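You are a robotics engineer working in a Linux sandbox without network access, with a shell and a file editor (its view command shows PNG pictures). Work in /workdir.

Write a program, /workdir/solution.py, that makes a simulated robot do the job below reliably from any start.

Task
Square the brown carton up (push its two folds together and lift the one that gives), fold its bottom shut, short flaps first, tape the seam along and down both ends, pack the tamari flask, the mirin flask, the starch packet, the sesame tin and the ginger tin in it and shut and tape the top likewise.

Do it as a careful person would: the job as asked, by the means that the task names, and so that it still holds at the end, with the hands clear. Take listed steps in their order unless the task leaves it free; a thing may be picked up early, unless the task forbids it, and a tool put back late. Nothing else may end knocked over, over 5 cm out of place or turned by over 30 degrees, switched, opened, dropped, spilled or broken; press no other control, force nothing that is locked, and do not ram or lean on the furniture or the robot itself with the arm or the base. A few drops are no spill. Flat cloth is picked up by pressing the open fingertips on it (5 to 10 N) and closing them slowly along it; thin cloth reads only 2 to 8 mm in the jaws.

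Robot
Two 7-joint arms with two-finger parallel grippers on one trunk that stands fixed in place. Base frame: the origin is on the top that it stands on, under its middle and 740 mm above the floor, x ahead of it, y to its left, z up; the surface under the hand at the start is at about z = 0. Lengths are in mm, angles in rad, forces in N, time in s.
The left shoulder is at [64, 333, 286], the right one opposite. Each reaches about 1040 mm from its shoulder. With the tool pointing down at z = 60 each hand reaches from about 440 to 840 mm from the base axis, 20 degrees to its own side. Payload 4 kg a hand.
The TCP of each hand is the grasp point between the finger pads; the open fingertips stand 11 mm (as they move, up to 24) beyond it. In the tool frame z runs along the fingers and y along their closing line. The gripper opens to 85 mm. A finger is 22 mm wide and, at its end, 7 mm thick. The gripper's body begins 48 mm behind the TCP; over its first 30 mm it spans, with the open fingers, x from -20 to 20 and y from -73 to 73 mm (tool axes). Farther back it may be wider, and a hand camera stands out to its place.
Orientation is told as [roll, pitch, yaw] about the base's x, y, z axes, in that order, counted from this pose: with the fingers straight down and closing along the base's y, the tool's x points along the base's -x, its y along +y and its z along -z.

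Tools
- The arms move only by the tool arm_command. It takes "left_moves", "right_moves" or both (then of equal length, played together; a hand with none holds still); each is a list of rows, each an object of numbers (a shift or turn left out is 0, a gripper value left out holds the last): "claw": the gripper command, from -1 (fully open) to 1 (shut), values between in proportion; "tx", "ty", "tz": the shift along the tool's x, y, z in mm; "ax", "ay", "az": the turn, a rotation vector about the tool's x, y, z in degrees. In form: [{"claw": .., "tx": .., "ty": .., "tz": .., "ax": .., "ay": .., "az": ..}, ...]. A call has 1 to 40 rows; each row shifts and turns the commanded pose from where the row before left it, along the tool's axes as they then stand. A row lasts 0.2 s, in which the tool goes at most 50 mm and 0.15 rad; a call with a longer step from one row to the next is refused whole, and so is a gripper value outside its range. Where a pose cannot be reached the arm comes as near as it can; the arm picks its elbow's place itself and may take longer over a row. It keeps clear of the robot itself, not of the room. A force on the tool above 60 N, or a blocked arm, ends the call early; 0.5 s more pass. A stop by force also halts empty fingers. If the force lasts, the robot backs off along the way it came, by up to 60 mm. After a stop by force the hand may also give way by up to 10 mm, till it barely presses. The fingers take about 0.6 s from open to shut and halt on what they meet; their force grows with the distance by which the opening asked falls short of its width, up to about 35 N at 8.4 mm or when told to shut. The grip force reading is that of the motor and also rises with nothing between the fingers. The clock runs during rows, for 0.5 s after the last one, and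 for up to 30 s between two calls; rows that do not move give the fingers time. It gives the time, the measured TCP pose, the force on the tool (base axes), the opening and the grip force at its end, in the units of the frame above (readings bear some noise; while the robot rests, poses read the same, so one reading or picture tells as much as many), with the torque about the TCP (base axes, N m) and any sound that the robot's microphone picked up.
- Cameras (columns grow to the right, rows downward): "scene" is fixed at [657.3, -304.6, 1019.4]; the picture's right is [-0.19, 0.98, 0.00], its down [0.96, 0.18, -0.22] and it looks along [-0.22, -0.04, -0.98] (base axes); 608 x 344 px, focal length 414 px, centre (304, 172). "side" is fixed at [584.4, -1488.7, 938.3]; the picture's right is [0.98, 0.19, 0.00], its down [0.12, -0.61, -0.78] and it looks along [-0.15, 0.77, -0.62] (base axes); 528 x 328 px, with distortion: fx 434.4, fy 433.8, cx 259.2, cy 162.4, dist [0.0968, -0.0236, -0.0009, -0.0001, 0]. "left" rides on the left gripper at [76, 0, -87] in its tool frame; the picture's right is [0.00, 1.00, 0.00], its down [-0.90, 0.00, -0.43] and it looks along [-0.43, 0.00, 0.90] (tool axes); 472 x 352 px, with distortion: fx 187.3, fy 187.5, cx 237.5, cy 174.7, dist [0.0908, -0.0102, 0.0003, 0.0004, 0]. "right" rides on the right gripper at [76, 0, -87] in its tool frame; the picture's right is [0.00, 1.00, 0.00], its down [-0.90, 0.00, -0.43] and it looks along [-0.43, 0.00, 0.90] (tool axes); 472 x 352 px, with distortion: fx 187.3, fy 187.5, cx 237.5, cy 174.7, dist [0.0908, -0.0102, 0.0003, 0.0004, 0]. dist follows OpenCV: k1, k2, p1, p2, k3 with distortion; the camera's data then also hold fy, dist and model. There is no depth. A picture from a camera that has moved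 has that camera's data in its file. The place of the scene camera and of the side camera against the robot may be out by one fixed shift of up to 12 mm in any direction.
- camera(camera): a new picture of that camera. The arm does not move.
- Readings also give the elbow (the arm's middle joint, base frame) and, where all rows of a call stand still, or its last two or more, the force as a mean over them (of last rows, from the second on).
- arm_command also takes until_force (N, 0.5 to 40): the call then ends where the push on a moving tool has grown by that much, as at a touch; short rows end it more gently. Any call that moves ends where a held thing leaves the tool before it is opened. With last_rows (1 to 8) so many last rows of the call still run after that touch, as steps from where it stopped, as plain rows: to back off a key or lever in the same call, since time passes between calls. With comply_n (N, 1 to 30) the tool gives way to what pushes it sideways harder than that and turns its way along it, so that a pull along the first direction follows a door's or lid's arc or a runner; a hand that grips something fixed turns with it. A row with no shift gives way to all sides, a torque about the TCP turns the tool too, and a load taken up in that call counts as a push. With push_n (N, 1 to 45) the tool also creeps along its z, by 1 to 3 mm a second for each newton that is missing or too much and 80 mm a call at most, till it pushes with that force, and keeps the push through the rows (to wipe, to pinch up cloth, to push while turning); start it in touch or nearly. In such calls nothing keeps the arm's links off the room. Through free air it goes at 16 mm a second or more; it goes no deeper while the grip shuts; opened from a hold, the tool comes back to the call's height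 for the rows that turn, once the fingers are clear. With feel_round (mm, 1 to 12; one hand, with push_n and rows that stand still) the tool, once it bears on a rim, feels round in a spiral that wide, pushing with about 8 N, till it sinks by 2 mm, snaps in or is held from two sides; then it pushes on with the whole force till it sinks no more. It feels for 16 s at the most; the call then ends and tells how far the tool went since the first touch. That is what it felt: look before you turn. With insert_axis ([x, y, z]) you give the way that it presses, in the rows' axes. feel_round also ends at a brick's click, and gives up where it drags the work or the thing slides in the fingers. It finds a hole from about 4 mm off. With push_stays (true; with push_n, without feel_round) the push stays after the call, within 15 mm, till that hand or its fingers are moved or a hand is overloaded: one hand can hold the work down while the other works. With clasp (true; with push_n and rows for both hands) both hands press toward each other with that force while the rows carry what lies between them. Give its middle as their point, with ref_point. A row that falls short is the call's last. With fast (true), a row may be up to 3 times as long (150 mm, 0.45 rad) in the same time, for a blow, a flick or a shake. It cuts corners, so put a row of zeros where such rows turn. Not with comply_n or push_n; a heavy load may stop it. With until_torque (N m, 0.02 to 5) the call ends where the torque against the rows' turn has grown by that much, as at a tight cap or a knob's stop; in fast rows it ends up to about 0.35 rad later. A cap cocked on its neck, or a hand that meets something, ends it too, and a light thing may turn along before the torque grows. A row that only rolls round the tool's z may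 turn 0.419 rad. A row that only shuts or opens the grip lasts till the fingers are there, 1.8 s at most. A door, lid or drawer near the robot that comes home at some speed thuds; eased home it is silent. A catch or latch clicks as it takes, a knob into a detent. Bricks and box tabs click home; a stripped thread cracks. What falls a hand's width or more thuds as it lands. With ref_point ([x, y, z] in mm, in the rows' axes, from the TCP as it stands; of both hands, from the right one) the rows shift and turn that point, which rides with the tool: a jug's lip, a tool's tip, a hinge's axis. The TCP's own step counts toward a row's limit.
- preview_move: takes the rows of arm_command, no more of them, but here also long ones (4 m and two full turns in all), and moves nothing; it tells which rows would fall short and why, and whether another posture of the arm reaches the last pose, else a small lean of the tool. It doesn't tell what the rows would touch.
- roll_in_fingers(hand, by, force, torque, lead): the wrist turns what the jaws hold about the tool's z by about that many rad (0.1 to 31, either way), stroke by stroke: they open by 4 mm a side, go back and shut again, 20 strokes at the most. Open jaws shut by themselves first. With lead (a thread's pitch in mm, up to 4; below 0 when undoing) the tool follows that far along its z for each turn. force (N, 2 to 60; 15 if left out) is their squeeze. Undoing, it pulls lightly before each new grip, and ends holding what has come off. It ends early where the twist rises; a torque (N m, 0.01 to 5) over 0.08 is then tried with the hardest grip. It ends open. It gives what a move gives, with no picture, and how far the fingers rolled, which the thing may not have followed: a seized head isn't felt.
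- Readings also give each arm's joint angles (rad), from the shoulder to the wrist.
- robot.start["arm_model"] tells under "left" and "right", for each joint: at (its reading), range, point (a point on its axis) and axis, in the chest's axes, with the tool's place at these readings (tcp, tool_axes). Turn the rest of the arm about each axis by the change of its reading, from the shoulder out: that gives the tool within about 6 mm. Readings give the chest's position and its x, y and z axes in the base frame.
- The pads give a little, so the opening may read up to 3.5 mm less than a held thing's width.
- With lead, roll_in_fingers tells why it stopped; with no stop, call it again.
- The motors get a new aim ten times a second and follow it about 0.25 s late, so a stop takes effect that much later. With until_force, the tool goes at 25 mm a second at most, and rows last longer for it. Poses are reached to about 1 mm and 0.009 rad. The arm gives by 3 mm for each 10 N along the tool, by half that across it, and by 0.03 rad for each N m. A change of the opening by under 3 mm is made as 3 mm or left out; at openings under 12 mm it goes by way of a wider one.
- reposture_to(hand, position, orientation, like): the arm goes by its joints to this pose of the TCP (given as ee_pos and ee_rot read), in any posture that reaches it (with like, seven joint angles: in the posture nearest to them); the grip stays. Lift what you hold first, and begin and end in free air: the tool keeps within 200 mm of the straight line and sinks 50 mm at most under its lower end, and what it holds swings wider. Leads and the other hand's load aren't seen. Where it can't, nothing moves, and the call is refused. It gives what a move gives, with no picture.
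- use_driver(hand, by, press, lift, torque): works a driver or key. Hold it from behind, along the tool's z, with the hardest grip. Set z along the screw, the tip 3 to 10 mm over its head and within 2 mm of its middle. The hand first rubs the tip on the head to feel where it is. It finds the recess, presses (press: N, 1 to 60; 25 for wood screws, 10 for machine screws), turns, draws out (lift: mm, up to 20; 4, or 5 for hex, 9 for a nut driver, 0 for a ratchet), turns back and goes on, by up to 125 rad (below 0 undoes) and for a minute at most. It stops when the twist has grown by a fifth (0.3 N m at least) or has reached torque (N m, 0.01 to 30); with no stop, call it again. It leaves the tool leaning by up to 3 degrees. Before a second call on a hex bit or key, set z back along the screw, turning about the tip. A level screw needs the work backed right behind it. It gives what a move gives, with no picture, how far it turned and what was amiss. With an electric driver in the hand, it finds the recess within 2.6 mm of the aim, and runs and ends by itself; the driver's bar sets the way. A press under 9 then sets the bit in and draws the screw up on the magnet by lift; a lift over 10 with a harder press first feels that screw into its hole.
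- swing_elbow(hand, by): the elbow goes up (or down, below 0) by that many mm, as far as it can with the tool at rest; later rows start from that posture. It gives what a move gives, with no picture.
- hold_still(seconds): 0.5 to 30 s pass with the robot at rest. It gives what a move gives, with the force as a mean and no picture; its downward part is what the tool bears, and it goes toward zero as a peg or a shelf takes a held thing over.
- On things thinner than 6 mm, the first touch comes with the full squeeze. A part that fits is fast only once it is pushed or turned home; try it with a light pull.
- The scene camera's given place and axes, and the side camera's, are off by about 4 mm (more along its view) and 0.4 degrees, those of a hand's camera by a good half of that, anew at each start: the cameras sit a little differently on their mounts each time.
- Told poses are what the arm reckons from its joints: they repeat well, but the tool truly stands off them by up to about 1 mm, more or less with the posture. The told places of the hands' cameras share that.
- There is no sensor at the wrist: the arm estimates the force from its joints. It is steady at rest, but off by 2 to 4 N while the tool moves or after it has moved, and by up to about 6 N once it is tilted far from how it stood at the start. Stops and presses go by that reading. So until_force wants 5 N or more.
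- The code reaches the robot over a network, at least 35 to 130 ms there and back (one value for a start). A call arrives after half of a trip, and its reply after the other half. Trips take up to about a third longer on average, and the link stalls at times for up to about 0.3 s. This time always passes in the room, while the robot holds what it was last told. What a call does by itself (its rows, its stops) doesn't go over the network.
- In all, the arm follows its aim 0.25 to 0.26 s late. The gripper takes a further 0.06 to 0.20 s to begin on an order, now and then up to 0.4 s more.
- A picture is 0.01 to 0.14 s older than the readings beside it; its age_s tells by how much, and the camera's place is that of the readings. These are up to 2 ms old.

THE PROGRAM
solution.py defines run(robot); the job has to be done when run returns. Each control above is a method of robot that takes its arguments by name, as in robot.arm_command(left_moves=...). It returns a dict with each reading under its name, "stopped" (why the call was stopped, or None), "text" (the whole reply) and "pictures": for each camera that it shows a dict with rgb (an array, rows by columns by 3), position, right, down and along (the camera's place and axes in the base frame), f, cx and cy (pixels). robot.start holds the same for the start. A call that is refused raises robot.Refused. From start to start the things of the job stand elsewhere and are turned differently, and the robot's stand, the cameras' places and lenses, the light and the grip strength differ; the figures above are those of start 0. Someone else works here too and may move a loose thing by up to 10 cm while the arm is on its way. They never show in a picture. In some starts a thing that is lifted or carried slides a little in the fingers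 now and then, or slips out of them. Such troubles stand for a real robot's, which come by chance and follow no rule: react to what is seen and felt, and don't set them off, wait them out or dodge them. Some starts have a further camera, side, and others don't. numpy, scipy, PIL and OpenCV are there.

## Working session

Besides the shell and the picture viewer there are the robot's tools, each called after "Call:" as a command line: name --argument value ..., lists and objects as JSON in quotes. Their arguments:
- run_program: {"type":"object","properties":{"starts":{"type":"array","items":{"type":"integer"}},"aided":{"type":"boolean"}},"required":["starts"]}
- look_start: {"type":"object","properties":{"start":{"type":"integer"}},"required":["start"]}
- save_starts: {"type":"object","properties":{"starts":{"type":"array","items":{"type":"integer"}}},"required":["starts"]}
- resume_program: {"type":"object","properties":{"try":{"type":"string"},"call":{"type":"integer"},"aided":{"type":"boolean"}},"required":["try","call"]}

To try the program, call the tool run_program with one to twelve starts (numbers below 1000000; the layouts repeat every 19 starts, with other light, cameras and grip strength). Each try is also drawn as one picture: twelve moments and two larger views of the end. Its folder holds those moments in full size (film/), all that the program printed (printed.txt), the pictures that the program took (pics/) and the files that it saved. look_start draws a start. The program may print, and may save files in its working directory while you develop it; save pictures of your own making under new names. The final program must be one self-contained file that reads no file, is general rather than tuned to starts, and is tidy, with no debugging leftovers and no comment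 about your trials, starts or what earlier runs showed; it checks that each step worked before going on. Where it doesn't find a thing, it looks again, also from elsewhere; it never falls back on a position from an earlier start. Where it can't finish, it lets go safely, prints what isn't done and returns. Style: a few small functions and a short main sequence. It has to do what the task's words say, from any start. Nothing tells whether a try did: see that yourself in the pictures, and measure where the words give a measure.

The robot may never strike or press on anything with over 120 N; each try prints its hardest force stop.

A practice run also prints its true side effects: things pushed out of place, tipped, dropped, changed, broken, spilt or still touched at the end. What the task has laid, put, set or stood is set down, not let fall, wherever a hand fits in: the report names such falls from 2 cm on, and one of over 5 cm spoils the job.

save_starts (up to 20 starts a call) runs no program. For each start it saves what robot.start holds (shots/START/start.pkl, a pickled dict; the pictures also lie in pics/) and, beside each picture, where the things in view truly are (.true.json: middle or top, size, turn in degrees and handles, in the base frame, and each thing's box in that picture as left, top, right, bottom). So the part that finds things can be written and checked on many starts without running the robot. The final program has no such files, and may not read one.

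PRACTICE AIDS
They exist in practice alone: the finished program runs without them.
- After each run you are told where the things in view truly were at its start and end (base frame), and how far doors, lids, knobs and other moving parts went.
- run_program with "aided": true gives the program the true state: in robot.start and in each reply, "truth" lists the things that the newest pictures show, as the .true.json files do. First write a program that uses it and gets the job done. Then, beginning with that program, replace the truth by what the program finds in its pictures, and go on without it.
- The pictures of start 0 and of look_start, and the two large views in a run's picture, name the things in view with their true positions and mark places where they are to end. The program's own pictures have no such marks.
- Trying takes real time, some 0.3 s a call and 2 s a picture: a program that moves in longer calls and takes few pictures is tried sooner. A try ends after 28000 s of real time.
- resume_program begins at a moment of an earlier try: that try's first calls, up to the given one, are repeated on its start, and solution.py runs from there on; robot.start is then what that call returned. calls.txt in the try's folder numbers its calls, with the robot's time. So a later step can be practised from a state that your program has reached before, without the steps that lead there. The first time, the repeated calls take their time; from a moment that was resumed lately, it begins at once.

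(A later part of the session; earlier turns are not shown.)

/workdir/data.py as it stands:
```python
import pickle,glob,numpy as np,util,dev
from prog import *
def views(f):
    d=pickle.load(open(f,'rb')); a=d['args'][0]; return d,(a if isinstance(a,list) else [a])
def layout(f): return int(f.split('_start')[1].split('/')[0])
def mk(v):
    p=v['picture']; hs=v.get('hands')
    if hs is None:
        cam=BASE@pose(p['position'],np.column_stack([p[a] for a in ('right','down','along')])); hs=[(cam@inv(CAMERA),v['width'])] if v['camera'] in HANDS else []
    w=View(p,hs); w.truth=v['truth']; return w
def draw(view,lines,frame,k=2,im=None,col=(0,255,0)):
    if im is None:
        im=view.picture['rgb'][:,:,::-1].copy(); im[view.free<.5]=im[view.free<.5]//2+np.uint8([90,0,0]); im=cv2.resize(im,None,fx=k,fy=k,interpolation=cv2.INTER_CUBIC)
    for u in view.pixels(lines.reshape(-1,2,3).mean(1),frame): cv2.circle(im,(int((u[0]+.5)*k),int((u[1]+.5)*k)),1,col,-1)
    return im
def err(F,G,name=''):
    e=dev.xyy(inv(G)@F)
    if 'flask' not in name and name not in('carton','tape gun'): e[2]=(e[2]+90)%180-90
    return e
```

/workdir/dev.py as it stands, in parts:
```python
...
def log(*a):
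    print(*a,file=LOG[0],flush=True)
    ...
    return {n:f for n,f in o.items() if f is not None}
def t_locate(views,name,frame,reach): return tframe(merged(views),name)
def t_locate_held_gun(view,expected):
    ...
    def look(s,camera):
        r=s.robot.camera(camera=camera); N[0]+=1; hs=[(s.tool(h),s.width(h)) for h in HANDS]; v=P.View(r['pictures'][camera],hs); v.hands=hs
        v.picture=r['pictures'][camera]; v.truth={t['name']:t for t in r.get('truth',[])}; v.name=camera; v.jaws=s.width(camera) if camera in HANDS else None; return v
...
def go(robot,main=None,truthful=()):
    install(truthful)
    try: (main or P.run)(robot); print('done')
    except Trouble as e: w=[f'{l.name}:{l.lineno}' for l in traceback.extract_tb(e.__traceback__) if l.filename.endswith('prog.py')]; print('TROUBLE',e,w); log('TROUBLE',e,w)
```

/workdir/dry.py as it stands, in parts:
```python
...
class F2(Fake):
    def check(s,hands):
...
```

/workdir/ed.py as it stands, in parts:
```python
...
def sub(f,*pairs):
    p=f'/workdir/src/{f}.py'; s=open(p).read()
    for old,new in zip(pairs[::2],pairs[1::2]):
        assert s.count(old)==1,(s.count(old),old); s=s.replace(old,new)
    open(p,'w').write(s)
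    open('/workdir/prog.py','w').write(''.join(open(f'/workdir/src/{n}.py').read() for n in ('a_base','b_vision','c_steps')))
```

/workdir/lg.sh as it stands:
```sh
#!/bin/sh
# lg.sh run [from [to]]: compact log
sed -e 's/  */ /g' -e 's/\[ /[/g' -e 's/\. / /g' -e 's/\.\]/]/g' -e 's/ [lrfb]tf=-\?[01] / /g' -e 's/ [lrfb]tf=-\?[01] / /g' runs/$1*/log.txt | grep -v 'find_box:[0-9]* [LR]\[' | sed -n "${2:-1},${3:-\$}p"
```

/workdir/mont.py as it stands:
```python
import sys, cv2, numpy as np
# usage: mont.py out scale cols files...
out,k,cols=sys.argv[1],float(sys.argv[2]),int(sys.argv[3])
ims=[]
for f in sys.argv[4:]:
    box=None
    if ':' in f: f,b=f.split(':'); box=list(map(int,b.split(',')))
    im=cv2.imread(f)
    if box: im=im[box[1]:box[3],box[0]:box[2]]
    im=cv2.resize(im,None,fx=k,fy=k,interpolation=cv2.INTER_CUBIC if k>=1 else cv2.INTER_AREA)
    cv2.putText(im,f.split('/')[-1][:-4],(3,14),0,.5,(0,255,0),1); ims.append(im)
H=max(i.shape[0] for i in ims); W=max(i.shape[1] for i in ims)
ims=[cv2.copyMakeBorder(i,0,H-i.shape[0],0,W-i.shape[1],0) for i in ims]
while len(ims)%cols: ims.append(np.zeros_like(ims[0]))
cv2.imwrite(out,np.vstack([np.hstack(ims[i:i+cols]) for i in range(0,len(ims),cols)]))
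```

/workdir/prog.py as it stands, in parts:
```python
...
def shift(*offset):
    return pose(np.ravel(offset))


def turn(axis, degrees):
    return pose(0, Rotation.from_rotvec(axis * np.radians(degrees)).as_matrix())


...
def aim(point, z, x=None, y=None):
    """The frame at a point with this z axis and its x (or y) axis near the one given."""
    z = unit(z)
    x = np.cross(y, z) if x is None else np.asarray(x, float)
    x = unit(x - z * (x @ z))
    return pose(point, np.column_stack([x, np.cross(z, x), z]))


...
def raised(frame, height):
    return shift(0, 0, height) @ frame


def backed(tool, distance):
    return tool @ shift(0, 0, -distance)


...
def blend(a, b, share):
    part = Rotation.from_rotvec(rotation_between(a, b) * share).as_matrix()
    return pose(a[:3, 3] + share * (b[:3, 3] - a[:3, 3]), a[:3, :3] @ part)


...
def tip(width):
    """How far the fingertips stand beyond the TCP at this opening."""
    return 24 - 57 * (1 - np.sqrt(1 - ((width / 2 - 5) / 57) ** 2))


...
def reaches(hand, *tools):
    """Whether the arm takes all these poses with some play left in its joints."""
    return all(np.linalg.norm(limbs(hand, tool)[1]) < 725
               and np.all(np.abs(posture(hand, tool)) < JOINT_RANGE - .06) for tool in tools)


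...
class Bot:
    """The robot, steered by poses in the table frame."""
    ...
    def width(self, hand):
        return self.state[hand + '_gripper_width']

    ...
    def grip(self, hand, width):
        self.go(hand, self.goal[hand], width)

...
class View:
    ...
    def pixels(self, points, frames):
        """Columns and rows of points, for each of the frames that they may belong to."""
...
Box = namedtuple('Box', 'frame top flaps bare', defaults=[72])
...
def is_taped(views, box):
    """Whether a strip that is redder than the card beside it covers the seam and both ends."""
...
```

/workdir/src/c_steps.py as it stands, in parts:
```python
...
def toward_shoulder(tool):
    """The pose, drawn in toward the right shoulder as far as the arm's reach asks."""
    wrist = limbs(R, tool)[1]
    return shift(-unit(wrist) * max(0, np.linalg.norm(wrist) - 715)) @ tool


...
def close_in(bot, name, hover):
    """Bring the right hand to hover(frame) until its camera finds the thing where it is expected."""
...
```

```bash
cd /workdir && cat ed.py whole.py && python - <<'E'
from ed import sub
sub('b_vision',
"Look = namedtuple('Look', 'lines spots tones weights cell trust')","Look = namedtuple('Look', 'lines spots tones weights cell trust least')",
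"def painted(cell, trust, *faces):","def painted(cell, trust, least, *faces):",
"    It is sampled once a cell, and trust tells how much its colours count beside its edges.","    It is sampled once a cell, trust tells how much its colours count beside its edges, and least\n    is the lowest rating that counts as a find.",
"np.float32(weights), cell, trust)","np.float32(weights), cell, trust, least)",
"painted(6.7, 1.2, ","painted(6.7, 1.2, 1.03, ",
"painted(6, 1.2, ","painted(6, 1.2, 1.03, ",
"painted(8, .25, ","painted(8, .25, .65, ",
"painted(20, .5, ","painted(20, .5, .56, ",
"painted(14, .8, ","painted(14, .8, .85, ",
'''def locate(views, name, middle, reach):
    """The frame of a thing that lies within reach of the middle, however it is turned, or None."""''','''def locate(views, name, middle, reach, swing=180):
    """The frame of a thing that lies within this reach and swing of the middle, or None."""''',
"min(1.4 * look.cell, 20), 180, 20)","min(1.4 * look.cell, 20), swing, 20)",
"NOTE.append(rating - .55 - .4 * look.trust)","NOTE.append(rating - look.least)",
"rating > .55 + .4 * look.trust else","rating > look.least else")
sub('c_steps',"locate([bot.look(R)], name, expected, 110)","locate([bot.look(R)], name, expected, 110, 40)")
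sub('a_base','''    if width is not None:
        result[0]['claw'] = float(np.clip(1 - 2 * width / 85, -1, 1))
''','''    for row, opening in zip(result, [] if width is None else np.ravel(width)):
        row['claw'] = float(np.clip(1 - 2 * opening / 85, -1, 1))
''')
E
sed -i 's/def t_locate(views,name,frame,reach):/def t_locate(views,name,frame,reach,swing=0):/' dev.py
cat > solution.py <<'E'
import dev
from dev import *
def flaps(bot,tag,cam=R):
    v=bot.look(cam); cv2.imwrite(f'w{tag}.png',v.picture['rgb'][:,:,::-1]); t=v.truth
    log('    ',tag,'g%.1f'%bot.state['right_grip_force'],{n[13:]:t[n]['now'] for n in t if 'now' in t[n] and 'carton' in n and abs(t[n]['now'])>0})
def main(robot):
    bot=Bot(robot)
    def straddle(flat, roll, width, press, y=-29):
        def tool(x, roll):
            hand = aim([0, -width / 2, tip(width)], -Z, x=X)
            return flat @ shift(x, y, 13 - press) @ turn(X, -roll) @ hand
        reached = (x for x in (60, 35, 10) if reaches(R, raised(tool(x, -5), 60), tool(x, 55)))
        return tool(next(reached, -10), roll)
    def hover(flat): return toward_shoulder(raised(straddle(flat, -5, 85, 0, -44), 150))
    flat = close_in(bot, 'carton', hover)
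    bot.go(R, straddle(flat, -5, 85, -15, -44))
    bot.go(R, [straddle(flat, -5, 85, -3, -44), straddle(flat, -5, 85, -3)], step=5); flaps(bot,0)
    bot.go(R, straddle(flat, -5, 85, 6), step=5); flaps(bot,1)
    for i,stage in enumerate(((-5, 81, 6), (10, 78, 7), (20, 74, 7), (30, 70, 9), (42, 67, 7), (55, 64, 5))):
        end = straddle(flat, *stage)
        bot.go(R, [blend(bot.goal[R], end, .5), end], stage[1] - 3, swing=4); flaps(bot,i+2)
def run(robot): dev.go(robot,main)
E
```

```text
"""ed.sub(file, old, new): exact single replacement"""
def sub(f,*pairs):
    p=f'/workdir/src/{f}.py'; s=open(p).read()
    for old,new in zip(pairs[::2],pairs[1::2]):
        assert s.count(old)==1,(s.count(old),old); s=s.replace(old,new)
    open(p,'w').write(s)
    open('/workdir/prog.py','w').write(''.join(open(f'/workdir/src/{n}.py').read() for n in ('a_base','b_vision','c_steps')))
import sys; sys.path.insert(0,'/workdir')
import dev
def run(robot):
    dev.go(robot)
```

Call:
run_program --starts '[120,122]' --aided true

```text
start 120: the program crashed; ended at 0 s after 0 calls; force stops 0; side effects: none; picture: runs/068_start120/film.png
truly, at the start (base frame, mm): brown carton middle [472.0, -557.0, 2.0], turned 41.0 degrees; tamari flask middle [251.0, -516.0, 17.0], turned -25.0 degrees; brown carton inside top [500.0, -589.0, 74.0], turned 41.0 degrees; mirin flask middle [324.0, -426.0, 17.0], turned 67.0 degrees; starch packet middle [461.0, -280.0, 18.0], turned -63.0 degrees; sesame tin middle [282.0, -327.0, 19.0], turned -79.0 degrees; ginger tin middle [411.0, -368.0, 20.0], turned 96.0 degrees; brown carton left wall middle [450.0, -577.0, 8.0], turned to 2.0 degrees (shut 90.0, open 0.0); brown carton left bottom flap middle [502.0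, -637.0, 8.0], turned to 0.0 degrees (shut 90.0, open 0.0); brown carton front bottom flap middle [528.0, -620.0, 2.0], turned to 0.0 degrees (shut 90.0, open 0.0); brown carton left top flap middle [397.0, -516.0, 8.0], turned to 0.0 degrees (shut 90.0, open 0.0); brown carton front top flap middle [417.0, -494.0, 2.0], turned to 0.0 degrees (shut 90.0, open 0.0); brown carton back wall middle [578.0, -465.0, 11.0], turned to 178.0 degrees (shut 90.0, open 0.0); brown carton back bottom flap middle [633.0, -528.0, 11.0], turned to 0.0 degrees (shut 90.0, open 0.0); brown carton back top flap middle [523.0, -402.0, 11.0], turned to 0.0 degrees (shut 90.0, open 0.0); brown carton right top flap middle [548.0, -385.0, 4.0], turned to -0.0 degrees (shut 90.0, open 0.0)
truly, at the end (base frame, mm): brown carton middle [472.0, -557.0, 2.0], turned 41.0 degrees; tamari flask middle [251.0, -516.0, 17.0], turned -25.0 degrees; brown carton inside top [500.0, -589.0, 74.0], turned 41.0 degrees; mirin flask middle [324.0, -426.0, 17.0], turned 67.0 degrees; starch packet middle [461.0, -280.0, 18.0], turned -63.0 degrees; sesame tin middle [282.0, -327.0, 19.0], turned -79.0 degrees; ginger tin middle [411.0, -368.0, 20.0], turned 96.0 degrees; brown carton left wall middle [450.0, -577.0, 8.0], turned to 2.0 degrees (shut 90.0, open 0.0); brown carton left bottom flap middle [502.0, -637.0, 8.0], turned to 0.0 degrees (shut 90.0, open 0.0); brown carton front bottom flap middle [528.0, -620.0, 2.0], turned to 0.0 degrees (shut 90.0, open 0.0); brown carton left top flap middle [397.0, -516.0, 8.0], turned to 0.0 degrees (shut 90.0, open 0.0); brown carton front top flap middle [417.0, -494.0, 2.0], turned to 0.0 degrees (shut 90.0, open 0.0); brown carton back wall middle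 [578.0, -465.0, 11.0], turned to 178.0 degrees (shut 90.0, open 0.0); brown carton back bottom flap middle [633.0, -528.0, 11.0], turned to 0.0 degrees (shut 90.0, open 0.0); brown carton back top flap middle [523.0, -402.0, 11.0], turned to 0.0 degrees (shut 90.0, open 0.0); brown carton right top flap middle [548.0, -385.0, 4.0], turned to -0.0 degrees (shut 90.0, open 0.0)
truly, parts that move: brown carton left wall turns from 90 (shut) to 0 (open) degrees: 2 at the start, 2 to 2 on the way, 2 at the end; brown carton left bottom flap turns from 90 (shut) to 0 (open) degrees: 0 at the start, 0 to 0 on the way, 0 at the end; brown carton front bottom flap turns from 90 (shut) to 0 (open) degrees: 0 at the start, 0 to 0 on the way, 0 at the end; brown carton left top flap turns from 90 (shut) to 0 (open) degrees: 0 at the start, 0 to 0 on the way, 0 at the end; brown carton front top flap turns from 90 (shut) to 0 (open) degrees: 0 at the start, 0 to 0 on the way, 0 at the end; brown carton back wall turns from 90 (shut) to 0 (open) degrees: 178 at the start, 178 to 178 on the way, 178 at the end; brown carton back bottom flap turns from 90 (shut) to 0 (open) degrees: 0 at the start, 0 to 0 on the way, 0 at the end; brown carton back top flap turns from 90 (shut) to 0 (open) degrees: 0 at the start, 0 to 0 on the way, 0 at the end
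Traceback (most recent call last):
  File "solution.py", line 1, in <module>
    import dev
ModuleNotFoundError: No module named 'dev'

start 122: the program crashed; ended at 0 s after 0 calls; force stops 0; side effects: none; picture: runs/068_start122/film.png
truly, at the start (base frame, mm): brown carton middle [502.0, -675.0, 2.0], turned -30.0 degrees; tamari flask middle [284.0, -583.0, 17.0], turned -38.0 degrees; brown carton inside top [481.0, -711.0, 74.0], turned -30.0 degrees; mirin flask middle [356.0, -509.0, 17.0], turned -49.0 degrees; starch packet middle [494.0, -444.0, 18.0], turned -51.0 degrees; sesame tin middle [406.0, -402.0, 19.0], turned -31.0 degrees; ginger tin middle [508.0, -352.0, 20.0], turned -151.0 degrees; brown carton left top flap middle [515.0, -590.0, 8.0], turned to 0.0 degrees (shut 90.0, open 0.0); brown carton left wall middle [476.0, -660.0, 8.0], turned to 2.0 degrees (shut 90.0, open 0.0); brown carton front top flap middle [543.0, -602.0, 2.0], turned to 0.0 degrees (shut 90.0, open 0.0); brown carton left bottom flap middle [436.0, -729.0, 8.0], turned to 0.0 degrees (shut 90.0, open 0.0); brown carton front bottom flap middle [460.0, -748.0, 2.0], turned to 0.0 degrees (shut 90.0, open 0.0); brown carton back top flap middle [665.0, -671.0, 11.0], turned to 0.0 degrees (shut 90.0, open 0.0); brown carton back wall middle [624.0, -744.0, 11.0], turned to 178.0 degrees (shut 90.0, open 0.0); brown carton back bottom flap middle [582.0, -817.0, 11.0], turned to 0.0 degrees (shut 90.0, open 0.0); red tape gun middle [770.0, -810.0, 29.0], turned 52.0 degrees
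truly, at the end (base frame, mm): brown carton middle [502.0, -675.0, 2.0], turned -30.0 degrees; tamari flask middle [284.0, -583.0, 17.0], turned -38.0 degrees; brown carton inside top [481.0, -711.0, 74.0], turned -30.0 degrees; mirin flask middle [356.0, -509.0, 17.0], turned -49.0 degrees; starch packet middle [494.0, -444.0, 18.0], turned -51.0 degrees; sesame tin middle [406.0, -402.0, 19.0], turned -31.0 degrees; ginger tin middle [508.0, -352.0, 20.0], turned -151.0 degrees; brown carton left top flap middle [515.0, -590.0, 8.0], turned to 0.0 degrees (shut 90.0, open 0.0); brown carton left wall middle [476.0, -660.0, 8.0], turned to 2.0 degrees (shut 90.0, open 0.0); brown carton front top flap middle [543.0, -602.0, 2.0], turned to 0.0 degrees (shut 90.0, open 0.0); brown carton left bottom flap middle [436.0, -729.0, 8.0], turned to 0.0 degrees (shut 90.0, open 0.0); brown carton front bottom flap middle [460.0, -748.0, 2.0], turned to 0.0 degrees (shut 90.0, open 0.0); brown carton back top flap middle [665.0, -671.0, 11.0], turned to 0.0 degrees (shut 90.0, open 0.0); brown carton back wall middle [624.0, -744.0, 11.0], turned to 178.0 degrees (shut 90.0, open 0.0); brown carton back bottom flap middle [582.0, -817.0, 11.0], turned to 0.0 degrees (shut 90.0, open 0.0); red tape gun middle [770.0, -810.0, 29.0], turned 52.0 degrees
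truly, parts that move: brown carton left top flap turns from 90 (shut) to 0 (open) degrees: 0 at the start, 0 to 0 on the way, 0 at the end; brown carton left wall turns from 90 (shut) to 0 (open) degrees: 2 at the start, 2 to 2 on the way, 2 at the end; brown carton front top flap turns from 90 (shut) to 0 (open) degrees: 0 at the start, 0 to 0 on the way, 0 at the end; brown carton left bottom flap turns from 90 (shut) to 0 (open) degrees: 0 at the start, 0 to 0 on the way, 0 at the end; brown carton front bottom flap turns from 90 (shut) to 0 (open) degrees: 0 at the start, 0 to 0 on the way, 0 at the end; brown carton back top flap turns from 90 (shut) to 0 (open) degrees: 0 at the start, 0 to 0 on the way, 0 at the end; brown carton back wall turns from 90 (shut) to 0 (open) degrees: 178 at the start, 178 to 178 on the way, 178 at the end; brown carton back bottom flap turns from 90 (shut) to 0 (open) degrees: 0 at the start, 0 to 0 on the way, 0 at the end
Traceback (most recent call last):
  File "solution.py", line 1, in <module>
    import dev
ModuleNotFoundError: No module named 'dev'
```

```bash
cd /workdir && sed -i "1i import sys; sys.path.insert(0,'/workdir')" solution.py && python -c "import solution"
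```

```text
(no output)
```

Call:
run_program --starts '[120]' --aided true

```text
start 120: the program ran to its end; ended at 36 s after 25 calls; force stops 0; side effects: carton back is still touched; picture: runs/069_start120/film.png
truly, at the start (base frame, mm): brown carton middle [472.0, -557.0, 2.0], turned 41.0 degrees; tamari flask middle [251.0, -516.0, 17.0], turned -25.0 degrees; brown carton inside top [500.0, -589.0, 74.0], turned 41.0 degrees; mirin flask middle [324.0, -426.0, 17.0], turned 67.0 degrees; starch packet middle [461.0, -280.0, 18.0], turned -63.0 degrees; sesame tin middle [282.0, -327.0, 19.0], turned -79.0 degrees; ginger tin middle [411.0, -368.0, 20.0], turned 96.0 degrees; brown carton left wall middle [450.0, -577.0, 8.0], turned to 2.0 degrees (shut 90.0, open 0.0); brown carton left bottom flap middle [502.0, -637.0, 8.0], turned to 0.0 degrees (shut 90.0, open 0.0); brown carton front bottom flap middle [528.0, -620.0, 2.0], turned to 0.0 degrees (shut 90.0, open 0.0); brown carton left top flap middle [397.0, -516.0, 8.0], turned to 0.0 degrees (shut 90.0, open 0.0); brown carton front top flap middle [417.0, -494.0, 2.0], turned to 0.0 degrees (shut 90.0, open 0.0); brown carton back wall middle [578.0, -465.0, 11.0], turned to 178.0 degrees (shut 90.0, open 0.0); brown carton back bottom flap middle [633.0, -528.0, 11.0], turned to 0.0 degrees (shut 90.0, open 0.0); brown carton back top flap middle [523.0, -402.0, 11.0], turned to 0.0 degrees (shut 90.0, open 0.0); brown carton right top flap middle [548.0, -385.0, 4.0], turned to -0.0 degrees (shut 90.0, open 0.0)
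truly, at the end (base frame, mm): brown carton middle [458.0, -544.0, 5.0], turned 41.0 degrees; tamari flask middle [251.0, -516.0, 17.0], turned -25.0 degrees; brown carton inside top [488.0, -574.0, 77.0], turned 41.0 degrees; mirin flask middle [324.0, -426.0, 17.0], turned 67.0 degrees; starch packet middle [461.0, -280.0, 18.0], turned -63.0 degrees; sesame tin middle [282.0, -327.0, 19.0], turned -79.0 degrees; ginger tin middle [411.0, -368.0, 20.0], turned 96.0 degrees; brown carton back bottom flap middle [618.0, -514.0, 14.0], turned to -8.1 degrees (shut 90.0, open 0.0); brown carton back wall middle [563.0, -451.0, 9.0], turned to 178.0 degrees (shut 90.0, open 0.0); brown carton back top flap middle [508.0, -388.0, 9.0], turned to -0.0 degrees (shut 90.0, open 0.0); brown carton front bottom flap middle [513.0, -607.0, 5.0], turned to 0.0 degrees (shut 90.0, open 0.0); brown carton right top flap middle [533.0, -372.0, 2.0], turned to 0.4 degrees (shut 90.0, open 0.0); brown carton left bottom flap middle [488.0, -624.0, 13.0], turned to 0.0 degrees (shut 90.0, open 0.0); brown carton left wall middle [435.0, -563.0, 13.0], turned to 2.0 degrees (shut 90.0, open 0.0); brown carton front top flap middle [403.0, -481.0, 5.0], turned to 0.1 degrees (shut 90.0, open 0.0); brown carton left top flap middle [383.0, -503.0, 13.0], turned to 0.0 degrees (shut 90.0, open 0.0)
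truly, parts that move: brown carton left wall turns from 90 (shut) to 0 (open) degrees: 2 at the start, 2 to 2 on the way, 2 at the end; brown carton left bottom flap turns from 90 (shut) to 0 (open) degrees: 0 at the start, 0 to 0 on the way, 0 at the end; brown carton front bottom flap turns from 90 (shut) to 0 (open) degrees: 0 at the start, 0 to 0 on the way, 0 at the end; brown carton left top flap turns from 90 (shut) to 0 (open) degrees: 0 at the start, 0 to 0 on the way, 0 at the end; brown carton front top flap turns from 90 (shut) to 0 (open) degrees: 0 at the start, 0 to 0.1 on the way, 0.1 at the end; brown carton back wall turns from 90 (shut) to 0 (open) degrees: 178 at the start, 178 to 178 on the way, 178 at the end; brown carton back bottom flap turns from 90 (shut) to 0 (open) degrees: 0 at the start, -26.6 to 0.3 on the way, -8.1 at the end; brown carton back top flap turns from 90 (shut) to 0 (open) degrees: 0 at the start, 0 to 0 on the way, -0 at the end
#19  stopped in row 3 (right hand): the held thing left the tool; the commanded pose is now the measured one
done
```

```bash
cd /workdir && ./lg.sh 069_start120 8 | cut -c1-150; cd runs/069_start120 && python /workdir/mont.py /workdir/v/a.png 1.4 4 w0.png:110,130,370,300 w1.png:110,130,370,300 w2.png:110,130,370,300 w3.png:110,130,370,300 w4.png:110,130,370,300 w5.png:110,130,370,300 w6.png:110,130,370,300 w7.png:110,130,370,300
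```

```text
#9 24s R[807 65 22] e0 F[-0.2 0.2 0.5] w85.1 
 0 g0.0 {'back bottom flap': 0.3, 'back wall': 178.0, 'left wall': 2.0}
#11 25s R[808 65 18] e5 F[-0.8 -1.1 7.3] w85.1 
 1 g0.3 {'back bottom flap': 0.3, 'back wall': 178.0, 'left wall': 2.0}
#13 26s R[808 65 20] e6 F[2.6 -0.6 7.2] w80.7 
 2 g9.6 {'back bottom flap': -0.7, 'back wall': 178.0, 'left wall': 2.0}
#15 28s R[804 66 32] e8 F[2.5 -0.5 7.8] w77.0 
 3 g7.9 {'back bottom flap': -16.8, 'back wall': 178.0, 'left wall': 2.0}
#17 30s R[797 67 38] e7 F[3.5 0.4 7 ] w73.3 
 4 g7.3 {'back bottom flap': -26.6, 'back wall': 178.0, 'left wall': 2.0}
#19 31s R[790 66 36] e0 F[1.9 -0.2 0.9] w68.1 stopped in row 3 (right hand): the held thing left the tool; the commanded pose is now the measured one
#20 32s R[787 67 36] e1 F[0.8 -0.3 2.3] w68.5 
 5 g0.1 {'back bottom flap': -8.1, 'back wall': 178.0, 'right top flap': 0.4, 'left wall': 2.0, 'front top flap': 0.1}
#22 34s R[778 66 41] e0 F[-0.3 -1.3 2.4] w65.9 
 6 g0.0 {'back bottom flap': -8.1, 'back wall': 178.0, 'right top flap': 0.4, 'left wall': 2.0, 'front top flap': 0.1}
#24 36s R[767 68 48] e4 F[-4 0.5 10.7] w62.2 
 7 g0.1 {'back bottom flap': -8.1, 'back wall': 178.0, 'right top flap': 0.4, 'left wall': 2.0, 'front top flap': 0.1}
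```

View /workdir/v/a.png

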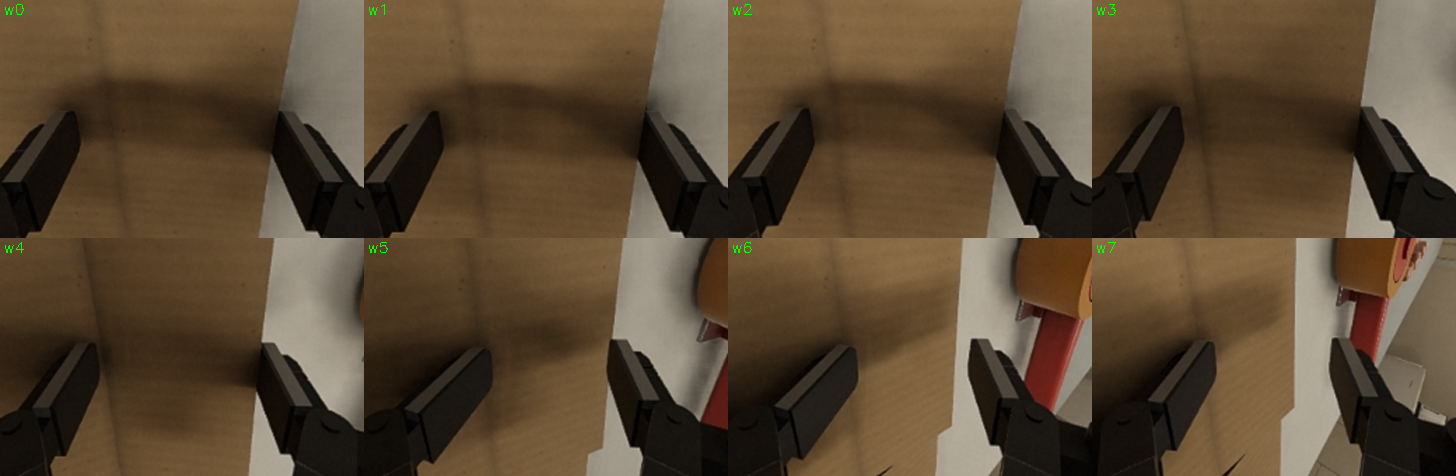

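```bash
cd /workdir && cat > solution.py <<'E'
import sys; sys.path.insert(0,'/workdir')
import dev
from dev import *
def flaps(bot,tag,cam=R):
    v=bot.look(cam); cv2.imwrite(f'w{tag}.png',v.picture['rgb'][:,:,::-1]); t=v.truth
    log('    ',tag,'g%.1f'%bot.state['right_grip_force'],{n[13:]:t[n]['now'] for n in t if 'now' in t[n] and 'flap' in n and abs(t[n]['now'])>0})
def main(robot):
    bot=Bot(robot)
    def straddle(flat, roll, width, press, y=-29):
        def tool(x, roll):
            hand = aim([0, -width / 2, tip(width)], -Z, x=X)
            return flat @ shift(x, y, 13 - press) @ turn(X, -roll) @ hand
        reached = (x for x in (60, 35, 10) if reaches(R, raised(tool(x, -5), 60), tool(x, 55)))
        return tool(next(reached, -10), roll)
    def hover(flat): return toward_shoulder(raised(straddle(flat, -5, 85, 0, -44), 150))
    flat = close_in(bot, 'carton', hover)
    bot.go(R, straddle(flat, -5, 85, -15, -44))
    bot.go(R, [straddle(flat, -5, 85, -3, -44), straddle(flat, -5, 85, -3)], step=5)
    bot.go(R, straddle(flat, -5, 85, 6), step=5); flaps(bot,0)
    bot.grip(R,77); flaps(bot,1)
    bot.go(R, [straddle(flat, a, 80, 8) for a in (0,5,10)]); flaps(bot,2)
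    bot.grip(R,62); flaps(bot,3)
    for i,rs in enumerate(((14,19,25),(31,37,43),(49,55))):
        bot.go(R, [straddle(flat, a, 65, 8, -36) for a in rs]); flaps(bot,4+i)
    bot.go(R, straddle(flat, 55, 85, -3), 85, wait=3); flaps(bot,7)
    bot.places['carton'] = flat @ shift(0, 14, 0)
    bot.go(R, [backed(bot.goal[R], 30), hover(bot.places['carton'])])
    close_in(bot, 'carton', hover)
def run(robot): dev.go(robot,main)
E
```

```text
(no output)
```

Call:
run_program --starts '[120,129]' --aided true

```text
start 120: the program ran to its end; ended at 38 s after 27 calls; force stops 0; side effects: none; picture: runs/070_start120/film.png
truly, at the start (base frame, mm): brown carton middle [472.0, -557.0, 2.0], turned 41.0 degrees; tamari flask middle [251.0, -516.0, 17.0], turned -25.0 degrees; brown carton inside top [500.0, -589.0, 74.0], turned 41.0 degrees; mirin flask middle [324.0, -426.0, 17.0], turned 67.0 degrees; starch packet middle [461.0, -280.0, 18.0], turned -63.0 degrees; sesame tin middle [282.0, -327.0, 19.0], turned -79.0 degrees; ginger tin middle [411.0, -368.0, 20.0], turned 96.0 degrees; brown carton left wall middle [450.0, -577.0, 8.0], turned to 2.0 degrees (shut 90.0, open 0.0); brown carton left bottom flap middle [502.0, -637.0, 8.0], turned to 0.0 degrees (shut 90.0, open 0.0); brown carton front bottom flap middle [528.0, -620.0, 2.0], turned to 0.0 degrees (shut 90.0, open 0.0); brown carton left top flap middle [397.0, -516.0, 8.0], turned to 0.0 degrees (shut 90.0, open 0.0); brown carton front top flap middle [417.0, -494.0, 2.0], turned to 0.0 degrees (shut 90.0, open 0.0); brown carton back wall middle [578.0, -465.0, 11.0], turned to 178.0 degrees (shut 90.0, open 0.0); brown carton back bottom flap middle [633.0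, -528.0, 11.0], turned to 0.0 degrees (shut 90.0, open 0.0); brown carton back top flap middle [523.0, -402.0, 11.0], turned to 0.0 degrees (shut 90.0, open 0.0); brown carton right top flap middle [548.0, -385.0, 4.0], turned to -0.0 degrees (shut 90.0, open 0.0)
truly, at the end (base frame, mm): brown carton middle [457.0, -544.0, 2.0], turned 42.0 degrees; tamari flask middle [251.0, -516.0, 17.0], turned -25.0 degrees; brown carton inside top [485.0, -575.0, 74.0], turned 42.0 degrees; mirin flask middle [324.0, -426.0, 17.0], turned 67.0 degrees; starch packet middle [461.0, -280.0, 18.0], turned -63.0 degrees; sesame tin middle [282.0, -327.0, 19.0], turned -79.0 degrees; ginger tin middle [411.0, -368.0, 20.0], turned 96.0 degrees; brown carton back bottom flap middle [615.0, -511.0, 26.0], turned to -26.2 degrees (shut 90.0, open 0.0); brown carton right bottom flap middle [638.0, -491.0, 4.0], turned to 0.1 degrees (shut 90.0, open 0.0); brown carton back wall middle [562.0, -451.0, 11.0], turned to 178.0 degrees (shut 90.0, open 0.0); brown carton front bottom flap middle [513.0, -607.0, 2.0], turned to 0.0 degrees (shut 90.0, open 0.0); brown carton left bottom flap middle [488.0, -624.0, 8.0], turned to 0.0 degrees (shut 90.0, open 0.0); red tape gun middle [721.0, -680.0, 29.0], turned 35.0 degrees; brown carton back top flap middle [506.0, -388.0, 11.0], turned to 0.0 degrees (shut 90.0, open 0.0); brown carton right top flap middle [532.0, -371.0, 4.0], turned to 0.1 degrees (shut 90.0, open 0.0); brown carton left wall middle [435.0, -564.0, 8.0], turned to 2.0 degrees (shut 90.0, open 0.0)
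truly, parts that move: brown carton left wall turns from 90 (shut) to 0 (open) degrees: 2 at the start, 2 to 2 on the way, 2 at the end; brown carton left bottom flap turns from 90 (shut) to 0 (open) degrees: 0 at the start, 0 to 0 on the way, 0 at the end; brown carton front bottom flap turns from 90 (shut) to 0 (open) degrees: 0 at the start, 0 to 0 on the way, 0 at the end; brown carton left top flap turns from 90 (shut) to 0 (open) degrees: 0 at the start, 0 to 0 on the way, 0 at the end; brown carton front top flap turns from 90 (shut) to 0 (open) degrees: 0 at the start, 0 to 0.1 on the way, 0.1 at the end; brown carton back wall turns from 90 (shut) to 0 (open) degrees: 178 at the start, 178 to 178 on the way, 178 at the end; brown carton back bottom flap turns from 90 (shut) to 0 (open) degrees: 0 at the start, -58.9 to 0.4 on the way, -26.2 at the end; brown carton back top flap turns from 90 (shut) to 0 (open) degrees: 0 at the start, 0 to 0 on the way, 0 at the end
done

start 129: the program ran to its end; ended at 42 s after 28 calls; force stops 0; side effects: none; picture: runs/070_start129/film.png
truly, at the start (base frame, mm): brown carton middle [533.0, -620.0, 2.0], turned -34.0 degrees; tamari flask middle [233.0, -543.0, 17.0], turned -46.0 degrees; brown carton inside top [510.0, -655.0, 74.0], turned -34.0 degrees; mirin flask middle [592.0, -432.0, 17.0], turned -61.0 degrees; starch packet middle [397.0, -515.0, 18.0], turned -125.0 degrees; sesame tin middle [483.0, -446.0, 19.0], turned 142.0 degrees; ginger tin middle [311.0, -495.0, 20.0], turned 104.0 degrees; brown carton left bottom flap middle [464.0, -669.0, 8.0], turned to 0.0 degrees (shut 90.0, open 0.0); brown carton left wall middle [509.0, -603.0, 8.0], turned to 2.0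 degrees (shut 90.0, open 0.0); brown carton front bottom flap middle [486.0, -689.0, 2.0], turned to 0.0 degrees (shut 90.0, open 0.0); brown carton left top flap middle [554.0, -537.0, 8.0], turned to 0.0 degrees (shut 90.0, open 0.0); brown carton front top flap middle [581.0, -551.0, 2.0], turned to 0.0 degrees (shut 90.0, open 0.0); brown carton back bottom flap middle [602.0, -768.0, 11.0], turned to 0.0 degrees (shut 90.0, open 0.0); brown carton back wall middle [649.0, -699.0, 11.0], turned to 178.0 degrees (shut 90.0, open 0.0); brown carton back top flap middle [696.0, -630.0, 11.0], turned to 0.0 degrees (shut 90.0, open 0.0); brown carton right bottom flap middle [629.0, -782.0, 4.0], turned to -0.0 degrees (shut 90.0, open 0.0)
truly, at the end (base frame, mm): tamari flask middle [233.0, -543.0, 17.0], turned -46.0 degrees; brown carton inside top [518.0, -640.0, 74.0], turned -35.0 degrees; mirin flask middle [592.0, -432.0, 17.0], turned -61.0 degrees; starch packet middle [397.0, -515.0, 18.0], turned -125.0 degrees; sesame tin middle [483.0, -446.0, 19.0], turned 142.0 degrees; ginger tin middle [311.0, -495.0, 20.0], turned 104.0 degrees; brown carton back bottom flap middle [611.0, -751.0, 26.0], turned to -26.5 degrees (shut 90.0, open 0.0); brown carton right bottom flap middle [635.0, -768.0, 4.0], turned to 0.2 degrees (shut 90.0, open 0.0); brown carton back wall middle [657.0, -686.0, 11.0], turned to 178.0 degrees (shut 90.0, open 0.0); brown carton front bottom flap middle [494.0, -674.0, 2.0], turned to 0.1 degrees (shut 90.0, open 0.0); brown carton left bottom flap middle [472.0, -653.0, 8.0], turned to 0.0 degrees (shut 90.0, open 0.0); brown carton left wall middle [518.0, -588.0, 8.0], turned to 2.0 degrees (shut 90.0, open 0.0); brown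 carton back top flap middle [705.0, -617.0, 11.0], turned to 0.0 degrees (shut 90.0, open 0.0); brown carton right top flap middle [727.0, -638.0, 4.0], turned to 0.1 degrees (shut 90.0, open 0.0); brown carton front top flap middle [591.0, -537.0, 2.0], turned to 0.0 degrees (shut 90.0, open 0.0); brown carton left top flap middle [564.0, -522.0, 8.0], turned to 0.0 degrees (shut 90.0, open 0.0)
truly, parts that move: brown carton left bottom flap turns from 90 (shut) to 0 (open) degrees: 0 at the start, 0 to 0 on the way, 0 at the end; brown carton left wall turns from 90 (shut) to 0 (open) degrees: 2 at the start, 2 to 2 on the way, 2 at the end; brown carton front bottom flap turns from 90 (shut) to 0 (open) degrees: 0 at the start, 0 to 0.1 on the way, 0.1 at the end; brown carton left top flap turns from 90 (shut) to 0 (open) degrees: 0 at the start, 0 to 0 on the way, 0 at the end; brown carton front top flap turns from 90 (shut) to 0 (open) degrees: 0 at the start, 0 to 0 on the way, 0 at the end; brown carton back bottom flap turns from 90 (shut) to 0 (open) degrees: 0 at the start, -59.6 to 0 on the way, -26.5 at the end; brown carton back wall turns from 90 (shut) to 0 (open) degrees: 178 at the start, 178 to 178 on the way, 178 at the end; brown carton back top flap turns from 90 (shut) to 0 (open) degrees: 0 at the start, 0 to 0 on the way, 0 at the end
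#12  stopped in row 1 (right hand): the held thing left the tool; the commanded pose is now the measured one
done
```

```bash
cd /workdir && ./lg.sh 070_start120 10 | cut -c1-150;./lg.sh 070_start129 10 | cut -c1-150; cd runs/ && python /workdir/mont.py /workdir/v/a.png 1.1 4 070_start120/w{2,3,4,6}.png:110,130,370,300 070_start129/w{2,3,4,6}.png:110,130,370,300
```

```text
 0 g0.4 {'back bottom flap': 0.4}
#12 26s R[809 66 20] e7 F[2.3 -0.4 10.6] w79.5 
 1 g9.1 {'back bottom flap': -0.2}
#14 28s R[805 66 31] e8 F[2.3 -1.1 6.2] w79.2 
 2 g7.6 {'back bottom flap': -16.4}
#16 29s R[808 66 35] e13 F[5.6 -1.1 12.9] w65.5 
 3 g12.1 {'back bottom flap': -14.8, 'right top flap': 0.1}
#18 31s R[798 67 43] e10 F[4.6 -1.3 11.6] w65.5 
 4 g12.4 {'back bottom flap': -29.7, 'right top flap': 0.1}
#20 32s R[787 68 50] e11 F[2.1 -0.7 17.4] w64.8 
 5 g10.6 {'back bottom flap': -47.7, 'right top flap': 0.1}
#22 33s R[780 69 51] e10 F[1.1 -0.6 17.8] w65.9 
 6 g12.8 {'back bottom flap': -58.9, 'right top flap': 0.1}
#24 35s R[781 67 57] e1 F[0.3 -0.7 1.6] w85.1 
 7 g0.0 {'back bottom flap': -26.2, 'right top flap': 0.1, 'front top flap': 0.1}
#26 38s R[809 65 170] e1 F[1.3 1 -0.7] w85.1 
 #27 close_in:602 locate q0.26 carton [710.3 7.5 86.9] err [-1 0.9 -0.1] [[707.8 -61.5 2 ] yaw 87.0 tilt 0 bbf=-26 bw=178 fbf=0 lbf=0 lw=2 rbf=0 rtf=0
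 0 g1.2 {}
#12 29s R[939 -115 21] e0 F[-1.3 -1.5 2.2] w76.9 stopped in row 1 (right hand): the held thing left the tool; the commanded pose is now the measured o
#13 30s R[939 -116 23] e10 F[1.6 -4.3 12.9] w73.6 
 1 g13.4 {'back bottom flap': -1.6, 'right bottom flap': 0.1, 'front bottom flap': 0.1}
#15 32s R[937 -111 27] e4 F[-0.1 -1.6 5.3] w78.5 
 2 g7.0 {'back bottom flap': -11.0, 'right bottom flap': 0.1, 'front bottom flap': 0.1}
#17 34s R[939 -114 35] e12 F[-0.8 -5 15.3] w65.2 
 3 g14.8 {'back bottom flap': -14.1, 'right bottom flap': 0.1, 'front bottom flap': 0.1}
#19 36s R[937 -105 44] e10 F[0.7 -3.7 11.7] w64.8 
 4 g12.1 {'back bottom flap': -29.3, 'right bottom flap': 0.1, 'front bottom flap': 0.1}
#21 37s R[935 -93 50] e11 F[-1 -2.3 15.6] w64.8 
 5 g13.0 {'back bottom flap': -47.4, 'right bottom flap': 0.1, 'front bottom flap': 0.1}
#23 38s R[934 -84 53] e12 F[-2.8 -0.3 18.3] w64.4 
 6 g10.6 {'back bottom flap': -59.6, 'right bottom flap': 0.1, 'front bottom flap': 0.1}
#25 39s R[931 -89 56] e1 F[-0.9 1.3 1.2] w85.7 
 7 g0.1 {'back bottom flap': -26.5, 'right bottom flap': 0.2, 'front bottom flap': 0.1, 'right top flap': 0.1}
#27 42s R[936 -116 167] e3 F[-0.4 -0.6 0.3] w85.1 
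 #28 close_in:602 locate q0.23 carton [884.4 -35.2 9.1] err [3.5 -3.1 -0.9] 
```

View /workdir/v/a.png

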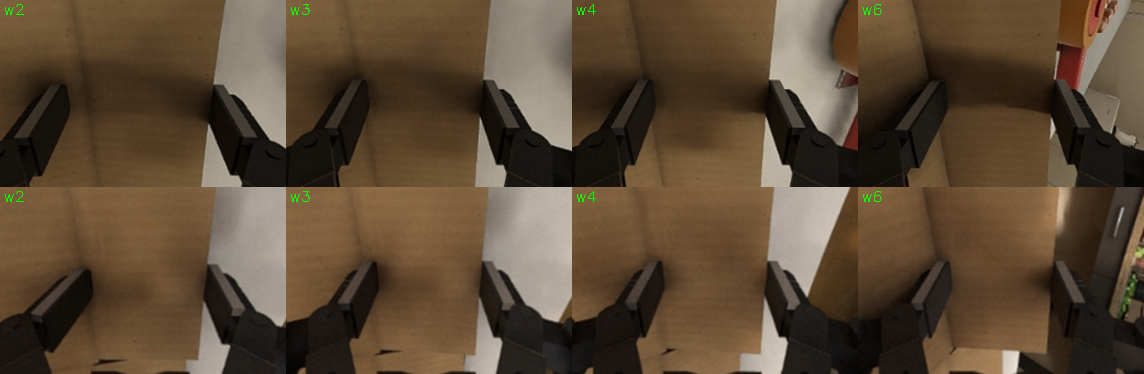

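```bash
cd /workdir && cp whole.py solution.py && python - <<'E'
from ed import sub
sub('c_steps','''    def straddle(flat, roll, width, press, y=-29):''','''    def straddle(flat, roll, width, press, y=-25):''',
'''raised(straddle(flat, -5, 85, 0, -44), 150))''','''raised(straddle(flat, -5, 85, 0, -45), 150))''',
'''    bot.go(R, straddle(flat, -5, 85, -15, -44))
    bot.go(R, [straddle(flat, -5, 85, -3, -44), straddle(flat, -5, 85, -3)], step=5)
    bot.go(R, straddle(flat, -5, 85, 6), step=5)
    for stage in ((-5, 81, 6), (10, 78, 7), (20, 74, 7), (30, 70, 9), (42, 67, 7), (55, 64, 5)):
        end = straddle(flat, *stage)
        bot.go(R, [blend(bot.goal[R], end, .5), end], stage[1] - 3, swing=4)
    check(bot.width(R) > 62, 'the flap slid off the finger')
    bot.go(R, straddle(flat, 55, 85, -3), 85, wait=3)
    bot.places['carton'] = flat @ shift(0, 14, 0)
''','''    bot.go(R, straddle(flat, -5, 85, -15, -45))
    bot.go(R, [straddle(flat, -5, 85, -3, y) for y in (-45, -25)], step=5)
    bot.go(R, straddle(flat, -5, 85, 5), step=5)
    bot.grip(R, 77)
    bot.go(R, [straddle(flat, roll, 80, 8) for roll in (0, 5, 10)])
    bot.grip(R, 62)
    bot.go(R, [straddle(flat, roll, 65, 8, -32) for roll in range(14, 57, 6)])
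    check(bot.state['right_grip_force'] > 3, 'the flap slid off the finger')
    bot.go(R, straddle(flat, 55, 85, -3), 85, wait=3)
    bot.places['carton'] = flat @ shift(0, 22, 0)
''')
sub('a_base','''    for row, opening in zip(result, [] if width is None else np.ravel(width)):
        row['claw'] = float(np.clip(1 - 2 * opening / 85, -1, 1))
''','''    if width is not None:
        result[0]['claw'] = float(np.clip(1 - 2 * width / 85, -1, 1))
''')
E
for k in 114 115 123; do echo == $k; ./lg.sh 067_start$k | grep -E 'is_taped|seal|TROUBLE' -B1 | grep -v '^--' | grep -vE 'close_in|survey' | cut -c1-230 | tail -22; done; ls runs/067_start11[45]/see/*taped*
```

```text
== 114
 #125 find_box:617 locate_box q0.54 [247.7 135.7 119.1] [90 90 90 88] err [-7.2 -1 -0.9] [0 0 -0 -2] [[181 106.1 119 ] yaw -60.0 tilt 90 bbf=90 bw=92 fbf=90 lbf=90 lw=88 rbf=90 rw=88]
#126 321s seal:980 R[317 39 260] e1 F[-0.4 0.4 2.5] w85.2 
 #128 seal:981 is_taped q0.11 [[181 106.1 119 ] yaw -60.0 tilt 90 bbf=90 bw=92 fbf=90 lbf=90 lw=88 rbf=90 rw=88] True
 #350 find_box:617 locate_box q0.55 [252.9 144.7 117.4] [90 90 90 86] None [[189.5 107.5 50 ] yaw 118.0 tilt 90 bbf=90 btf=90 bw=92 ftf=90 lbf=90 ltf=90 lw=88 rbf=90 rtf=90 rw=88]
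#351 909s seal:980 R[320 46 191] e0 F[0.4 -0.6 0.9] w85.2 
 #353 seal:981 is_taped q-0.00 [[189.5 107.5 50 ] yaw 118.0 tilt 90 bbf=90 btf=90 bw=92 fbf=90 ftf=90 lbf=90 ltf=90 lw=88 rtf=90 rw=88] False
TROUBLE seal:981 the tape does not hold the seam
#363 928s fold_long_flaps:840 L[287 134 129] e1 F[0 -0.4 2.2] w0.0 
fold_long_flaps:841 TROUBLE a move was refused: it found no way there; nothing moved
#373 956s fold_long_flaps:840 L[286 133 129] e1 F[0.6 0.7 1.1] w0.0 
fold_long_flaps:841 TROUBLE a move was refused: it found no way there; nothing moved
#383 984s fold_long_flaps:840 L[286 134 129] e1 F[1.6 1.3 1.5] w0.0 
fold_long_flaps:841 TROUBLE a move was refused: it found no way there; nothing moved
== 115
 #239 find_box:617 locate_box q0.52 [251.3 132.6 119 ] [90 90 90 88] err [-8.3 0.3 -0 ] [0 0 -0 -2] [[183.8 104.7 119 ] yaw -61.0 tilt 90 bbf=90 bw=91 fbf=90 lbf=90 lw=89 rbf=90 rw=89]
#240 530s seal:980 R[321 36 260] e1 F[-0.9 -0.5 -1.9] w85.3 
 #242 seal:981 is_taped q0.10 [[183.8 104.7 119 ] yaw -61.0 tilt 90 bbf=90 bw=91 fbf=90 lbf=90 lw=89 rbf=90 rw=89] True
 #465 find_box:617 locate_box q0.54 [250.1 143.9 119.8] [90 90 88 86] None [[187.4 106.8 50 ] yaw 119.0 tilt 90 bbf=90 btf=90 bw=91 ftf=90 lbf=90 ltf=90 lw=89 rbf=90 rtf=90 rw=89]
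#466 1109s seal:980 R[321 48 191] e1 F[0.1 -0.8 -0.8] w85.3 
 #468 seal:981 is_taped q0.02 [[187.4 106.8 50 ] yaw 119.0 tilt 90 bbf=90 btf=90 bw=91 fbf=90 ftf=90 lbf=90 ltf=90 lw=89 rtf=90 rw=89] False
TROUBLE seal:981 the tape does not hold the seam
#478 1128s fold_long_flaps:840 L[283 134 133] e0 F[1 1.1 1.9] w0.0 
fold_long_flaps:841 TROUBLE a move was refused: it found no way there; nothing moved
#488 1157s fold_long_flaps:840 L[283 134 133] e0 F[1.9 2.2 1.1] w0.0 
fold_long_flaps:841 TROUBLE a move was refused: it found no way there; nothing moved
#498 1184s fold_long_flaps:840 L[282 134 130] e1 F[0.9 0.2 1 ] w0.0 
fold_long_flaps:841 TROUBLE a move was refused: it found no way there; nothing moved
== 123
#105 268s run_tape:966 L[199 160 264] e0 F[3 2.4 -2.2] w85.2 stopped in row 3 (left hand): the held thing left the tool; the commanded pose is now the measured one
TROUBLE run_tape:966 stopped in row 3 (left hand): the held thing left the tool; the commanded pose is now the measured one
#116 288s back_off:636 R[958 -157 267] e0 F[-2.2 -0.2 1.1] w66.8 out of reach
TROUBLE back_off:636 out of reach
#124 323s fold_long_flaps:840 L[288 121 205] e0 F[0.8 1 -1 ] w0.0 
fold_long_flaps:841 TROUBLE a move was refused: it found no way there; nothing moved
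#126 326s back_off:636 L[281 119 318] e0 F[3.3 -0.1 -3 ] w12.0 stopped in row 7 (left hand): the arm was blocked (hand on the other arm); the commanded pose is now the measured one
TROUBLE back_off:636 stopped in row 7 (left hand): the arm was blocked (hand on the other arm); the commanded pose is now the measured one
#134 353s fold_long_flaps:840 L[289 122 205] e1 F[1.9 2.8 -1.3] w0.0 
fold_long_flaps:841 TROUBLE a move was refused: it found no way there; nothing moved
#136 356s back_off:636 L[283 120 319] e0 F[-0.8 -1.3 -3.5] w12.0 stopped in row 7 (left hand): the arm was blocked (hand on the other arm); the commanded pose is now the measured one
TROUBLE back_off:636 stopped in row 7 (left hand): the arm was blocked (hand on the other arm); the commanded pose is now the measured one
#144 383s fold_long_flaps:840 L[288 123 202] e1 F[1.7 3.1 -1.2] w0.0 
fold_long_flaps:841 TROUBLE a move was refused: it found no way there; nothing moved
#146 386s back_off:636 L[281 120 318] e0 F[-1.1 0.5 -1.6] w12.0 stopped in row 7 (left hand): the arm was blocked (hand on the other arm); the commanded pose is now the measured one
TROUBLE back_off:636 stopped in row 7 (left hand): the arm was blocked (hand on the other arm); the commanded pose is now the measured one
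runs/067_start114/see/128_is_taped.pkl
runs/067_start114/see/353_is_taped.pkl
runs/067_start115/see/242_is_taped.pkl
runs/067_start115/see/468_is_taped.pkl
```

```bash
cd /workdir && cat > /tmp/r2.py <<'E'
import sys; sys.path.insert(0,'/workdir')
from data import *
import prog as P
ims=[]
for f in sys.argv[1:]:
    d,vs=views(f); V=[mk(v) for v in vs]; box=Box(*d['args'][1]['box'])
    P.is_taped(V,box); print(f,np.round(P.NOTE2,2)*100)
    pts=[[x,y,box.top] for x in range(-90,91,30) for y in (-10,10,-46,46)]+[[104*s,y,box.top-26] for s in (1,-1) for y in (-10,10,-46,46)]
    for v in V:
        im=draw(v,np.repeat(np.array(pts,float)[:,None],2,1),box.frame,k=2)
        c=v.pixels(np.array([[0,0,box.top-20.]]),box.frame)[0]*2; x,y=int(np.clip(c[0]-190,0,944-380)),int(np.clip(c[1]-190,0,704-380))
        ims.append(im[y:y+380,x:x+380])
cv2.imwrite('v/a.png',np.vstack([np.hstack(ims[i:i+4]) for i in range(0,len(ims),4)]))
E
python /tmp/r2.py runs/067_start11[45]/see/*taped*
```

```text
runs/067_start114/see/128_is_taped.pkl [20. 20. 20. 19. 18. 16. 11. 14. 19.]
runs/067_start114/see/353_is_taped.pkl [ 3. 19. 20. 20. 19. 17.  4. 10. -0.]
runs/067_start115/see/242_is_taped.pkl [18. 19. 19. 18. 19. 16. 10. 13. 18.]
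runs/067_start115/see/468_is_taped.pkl [20. 19. 19. 19. 18. 14.  2. 11. 16.]
```

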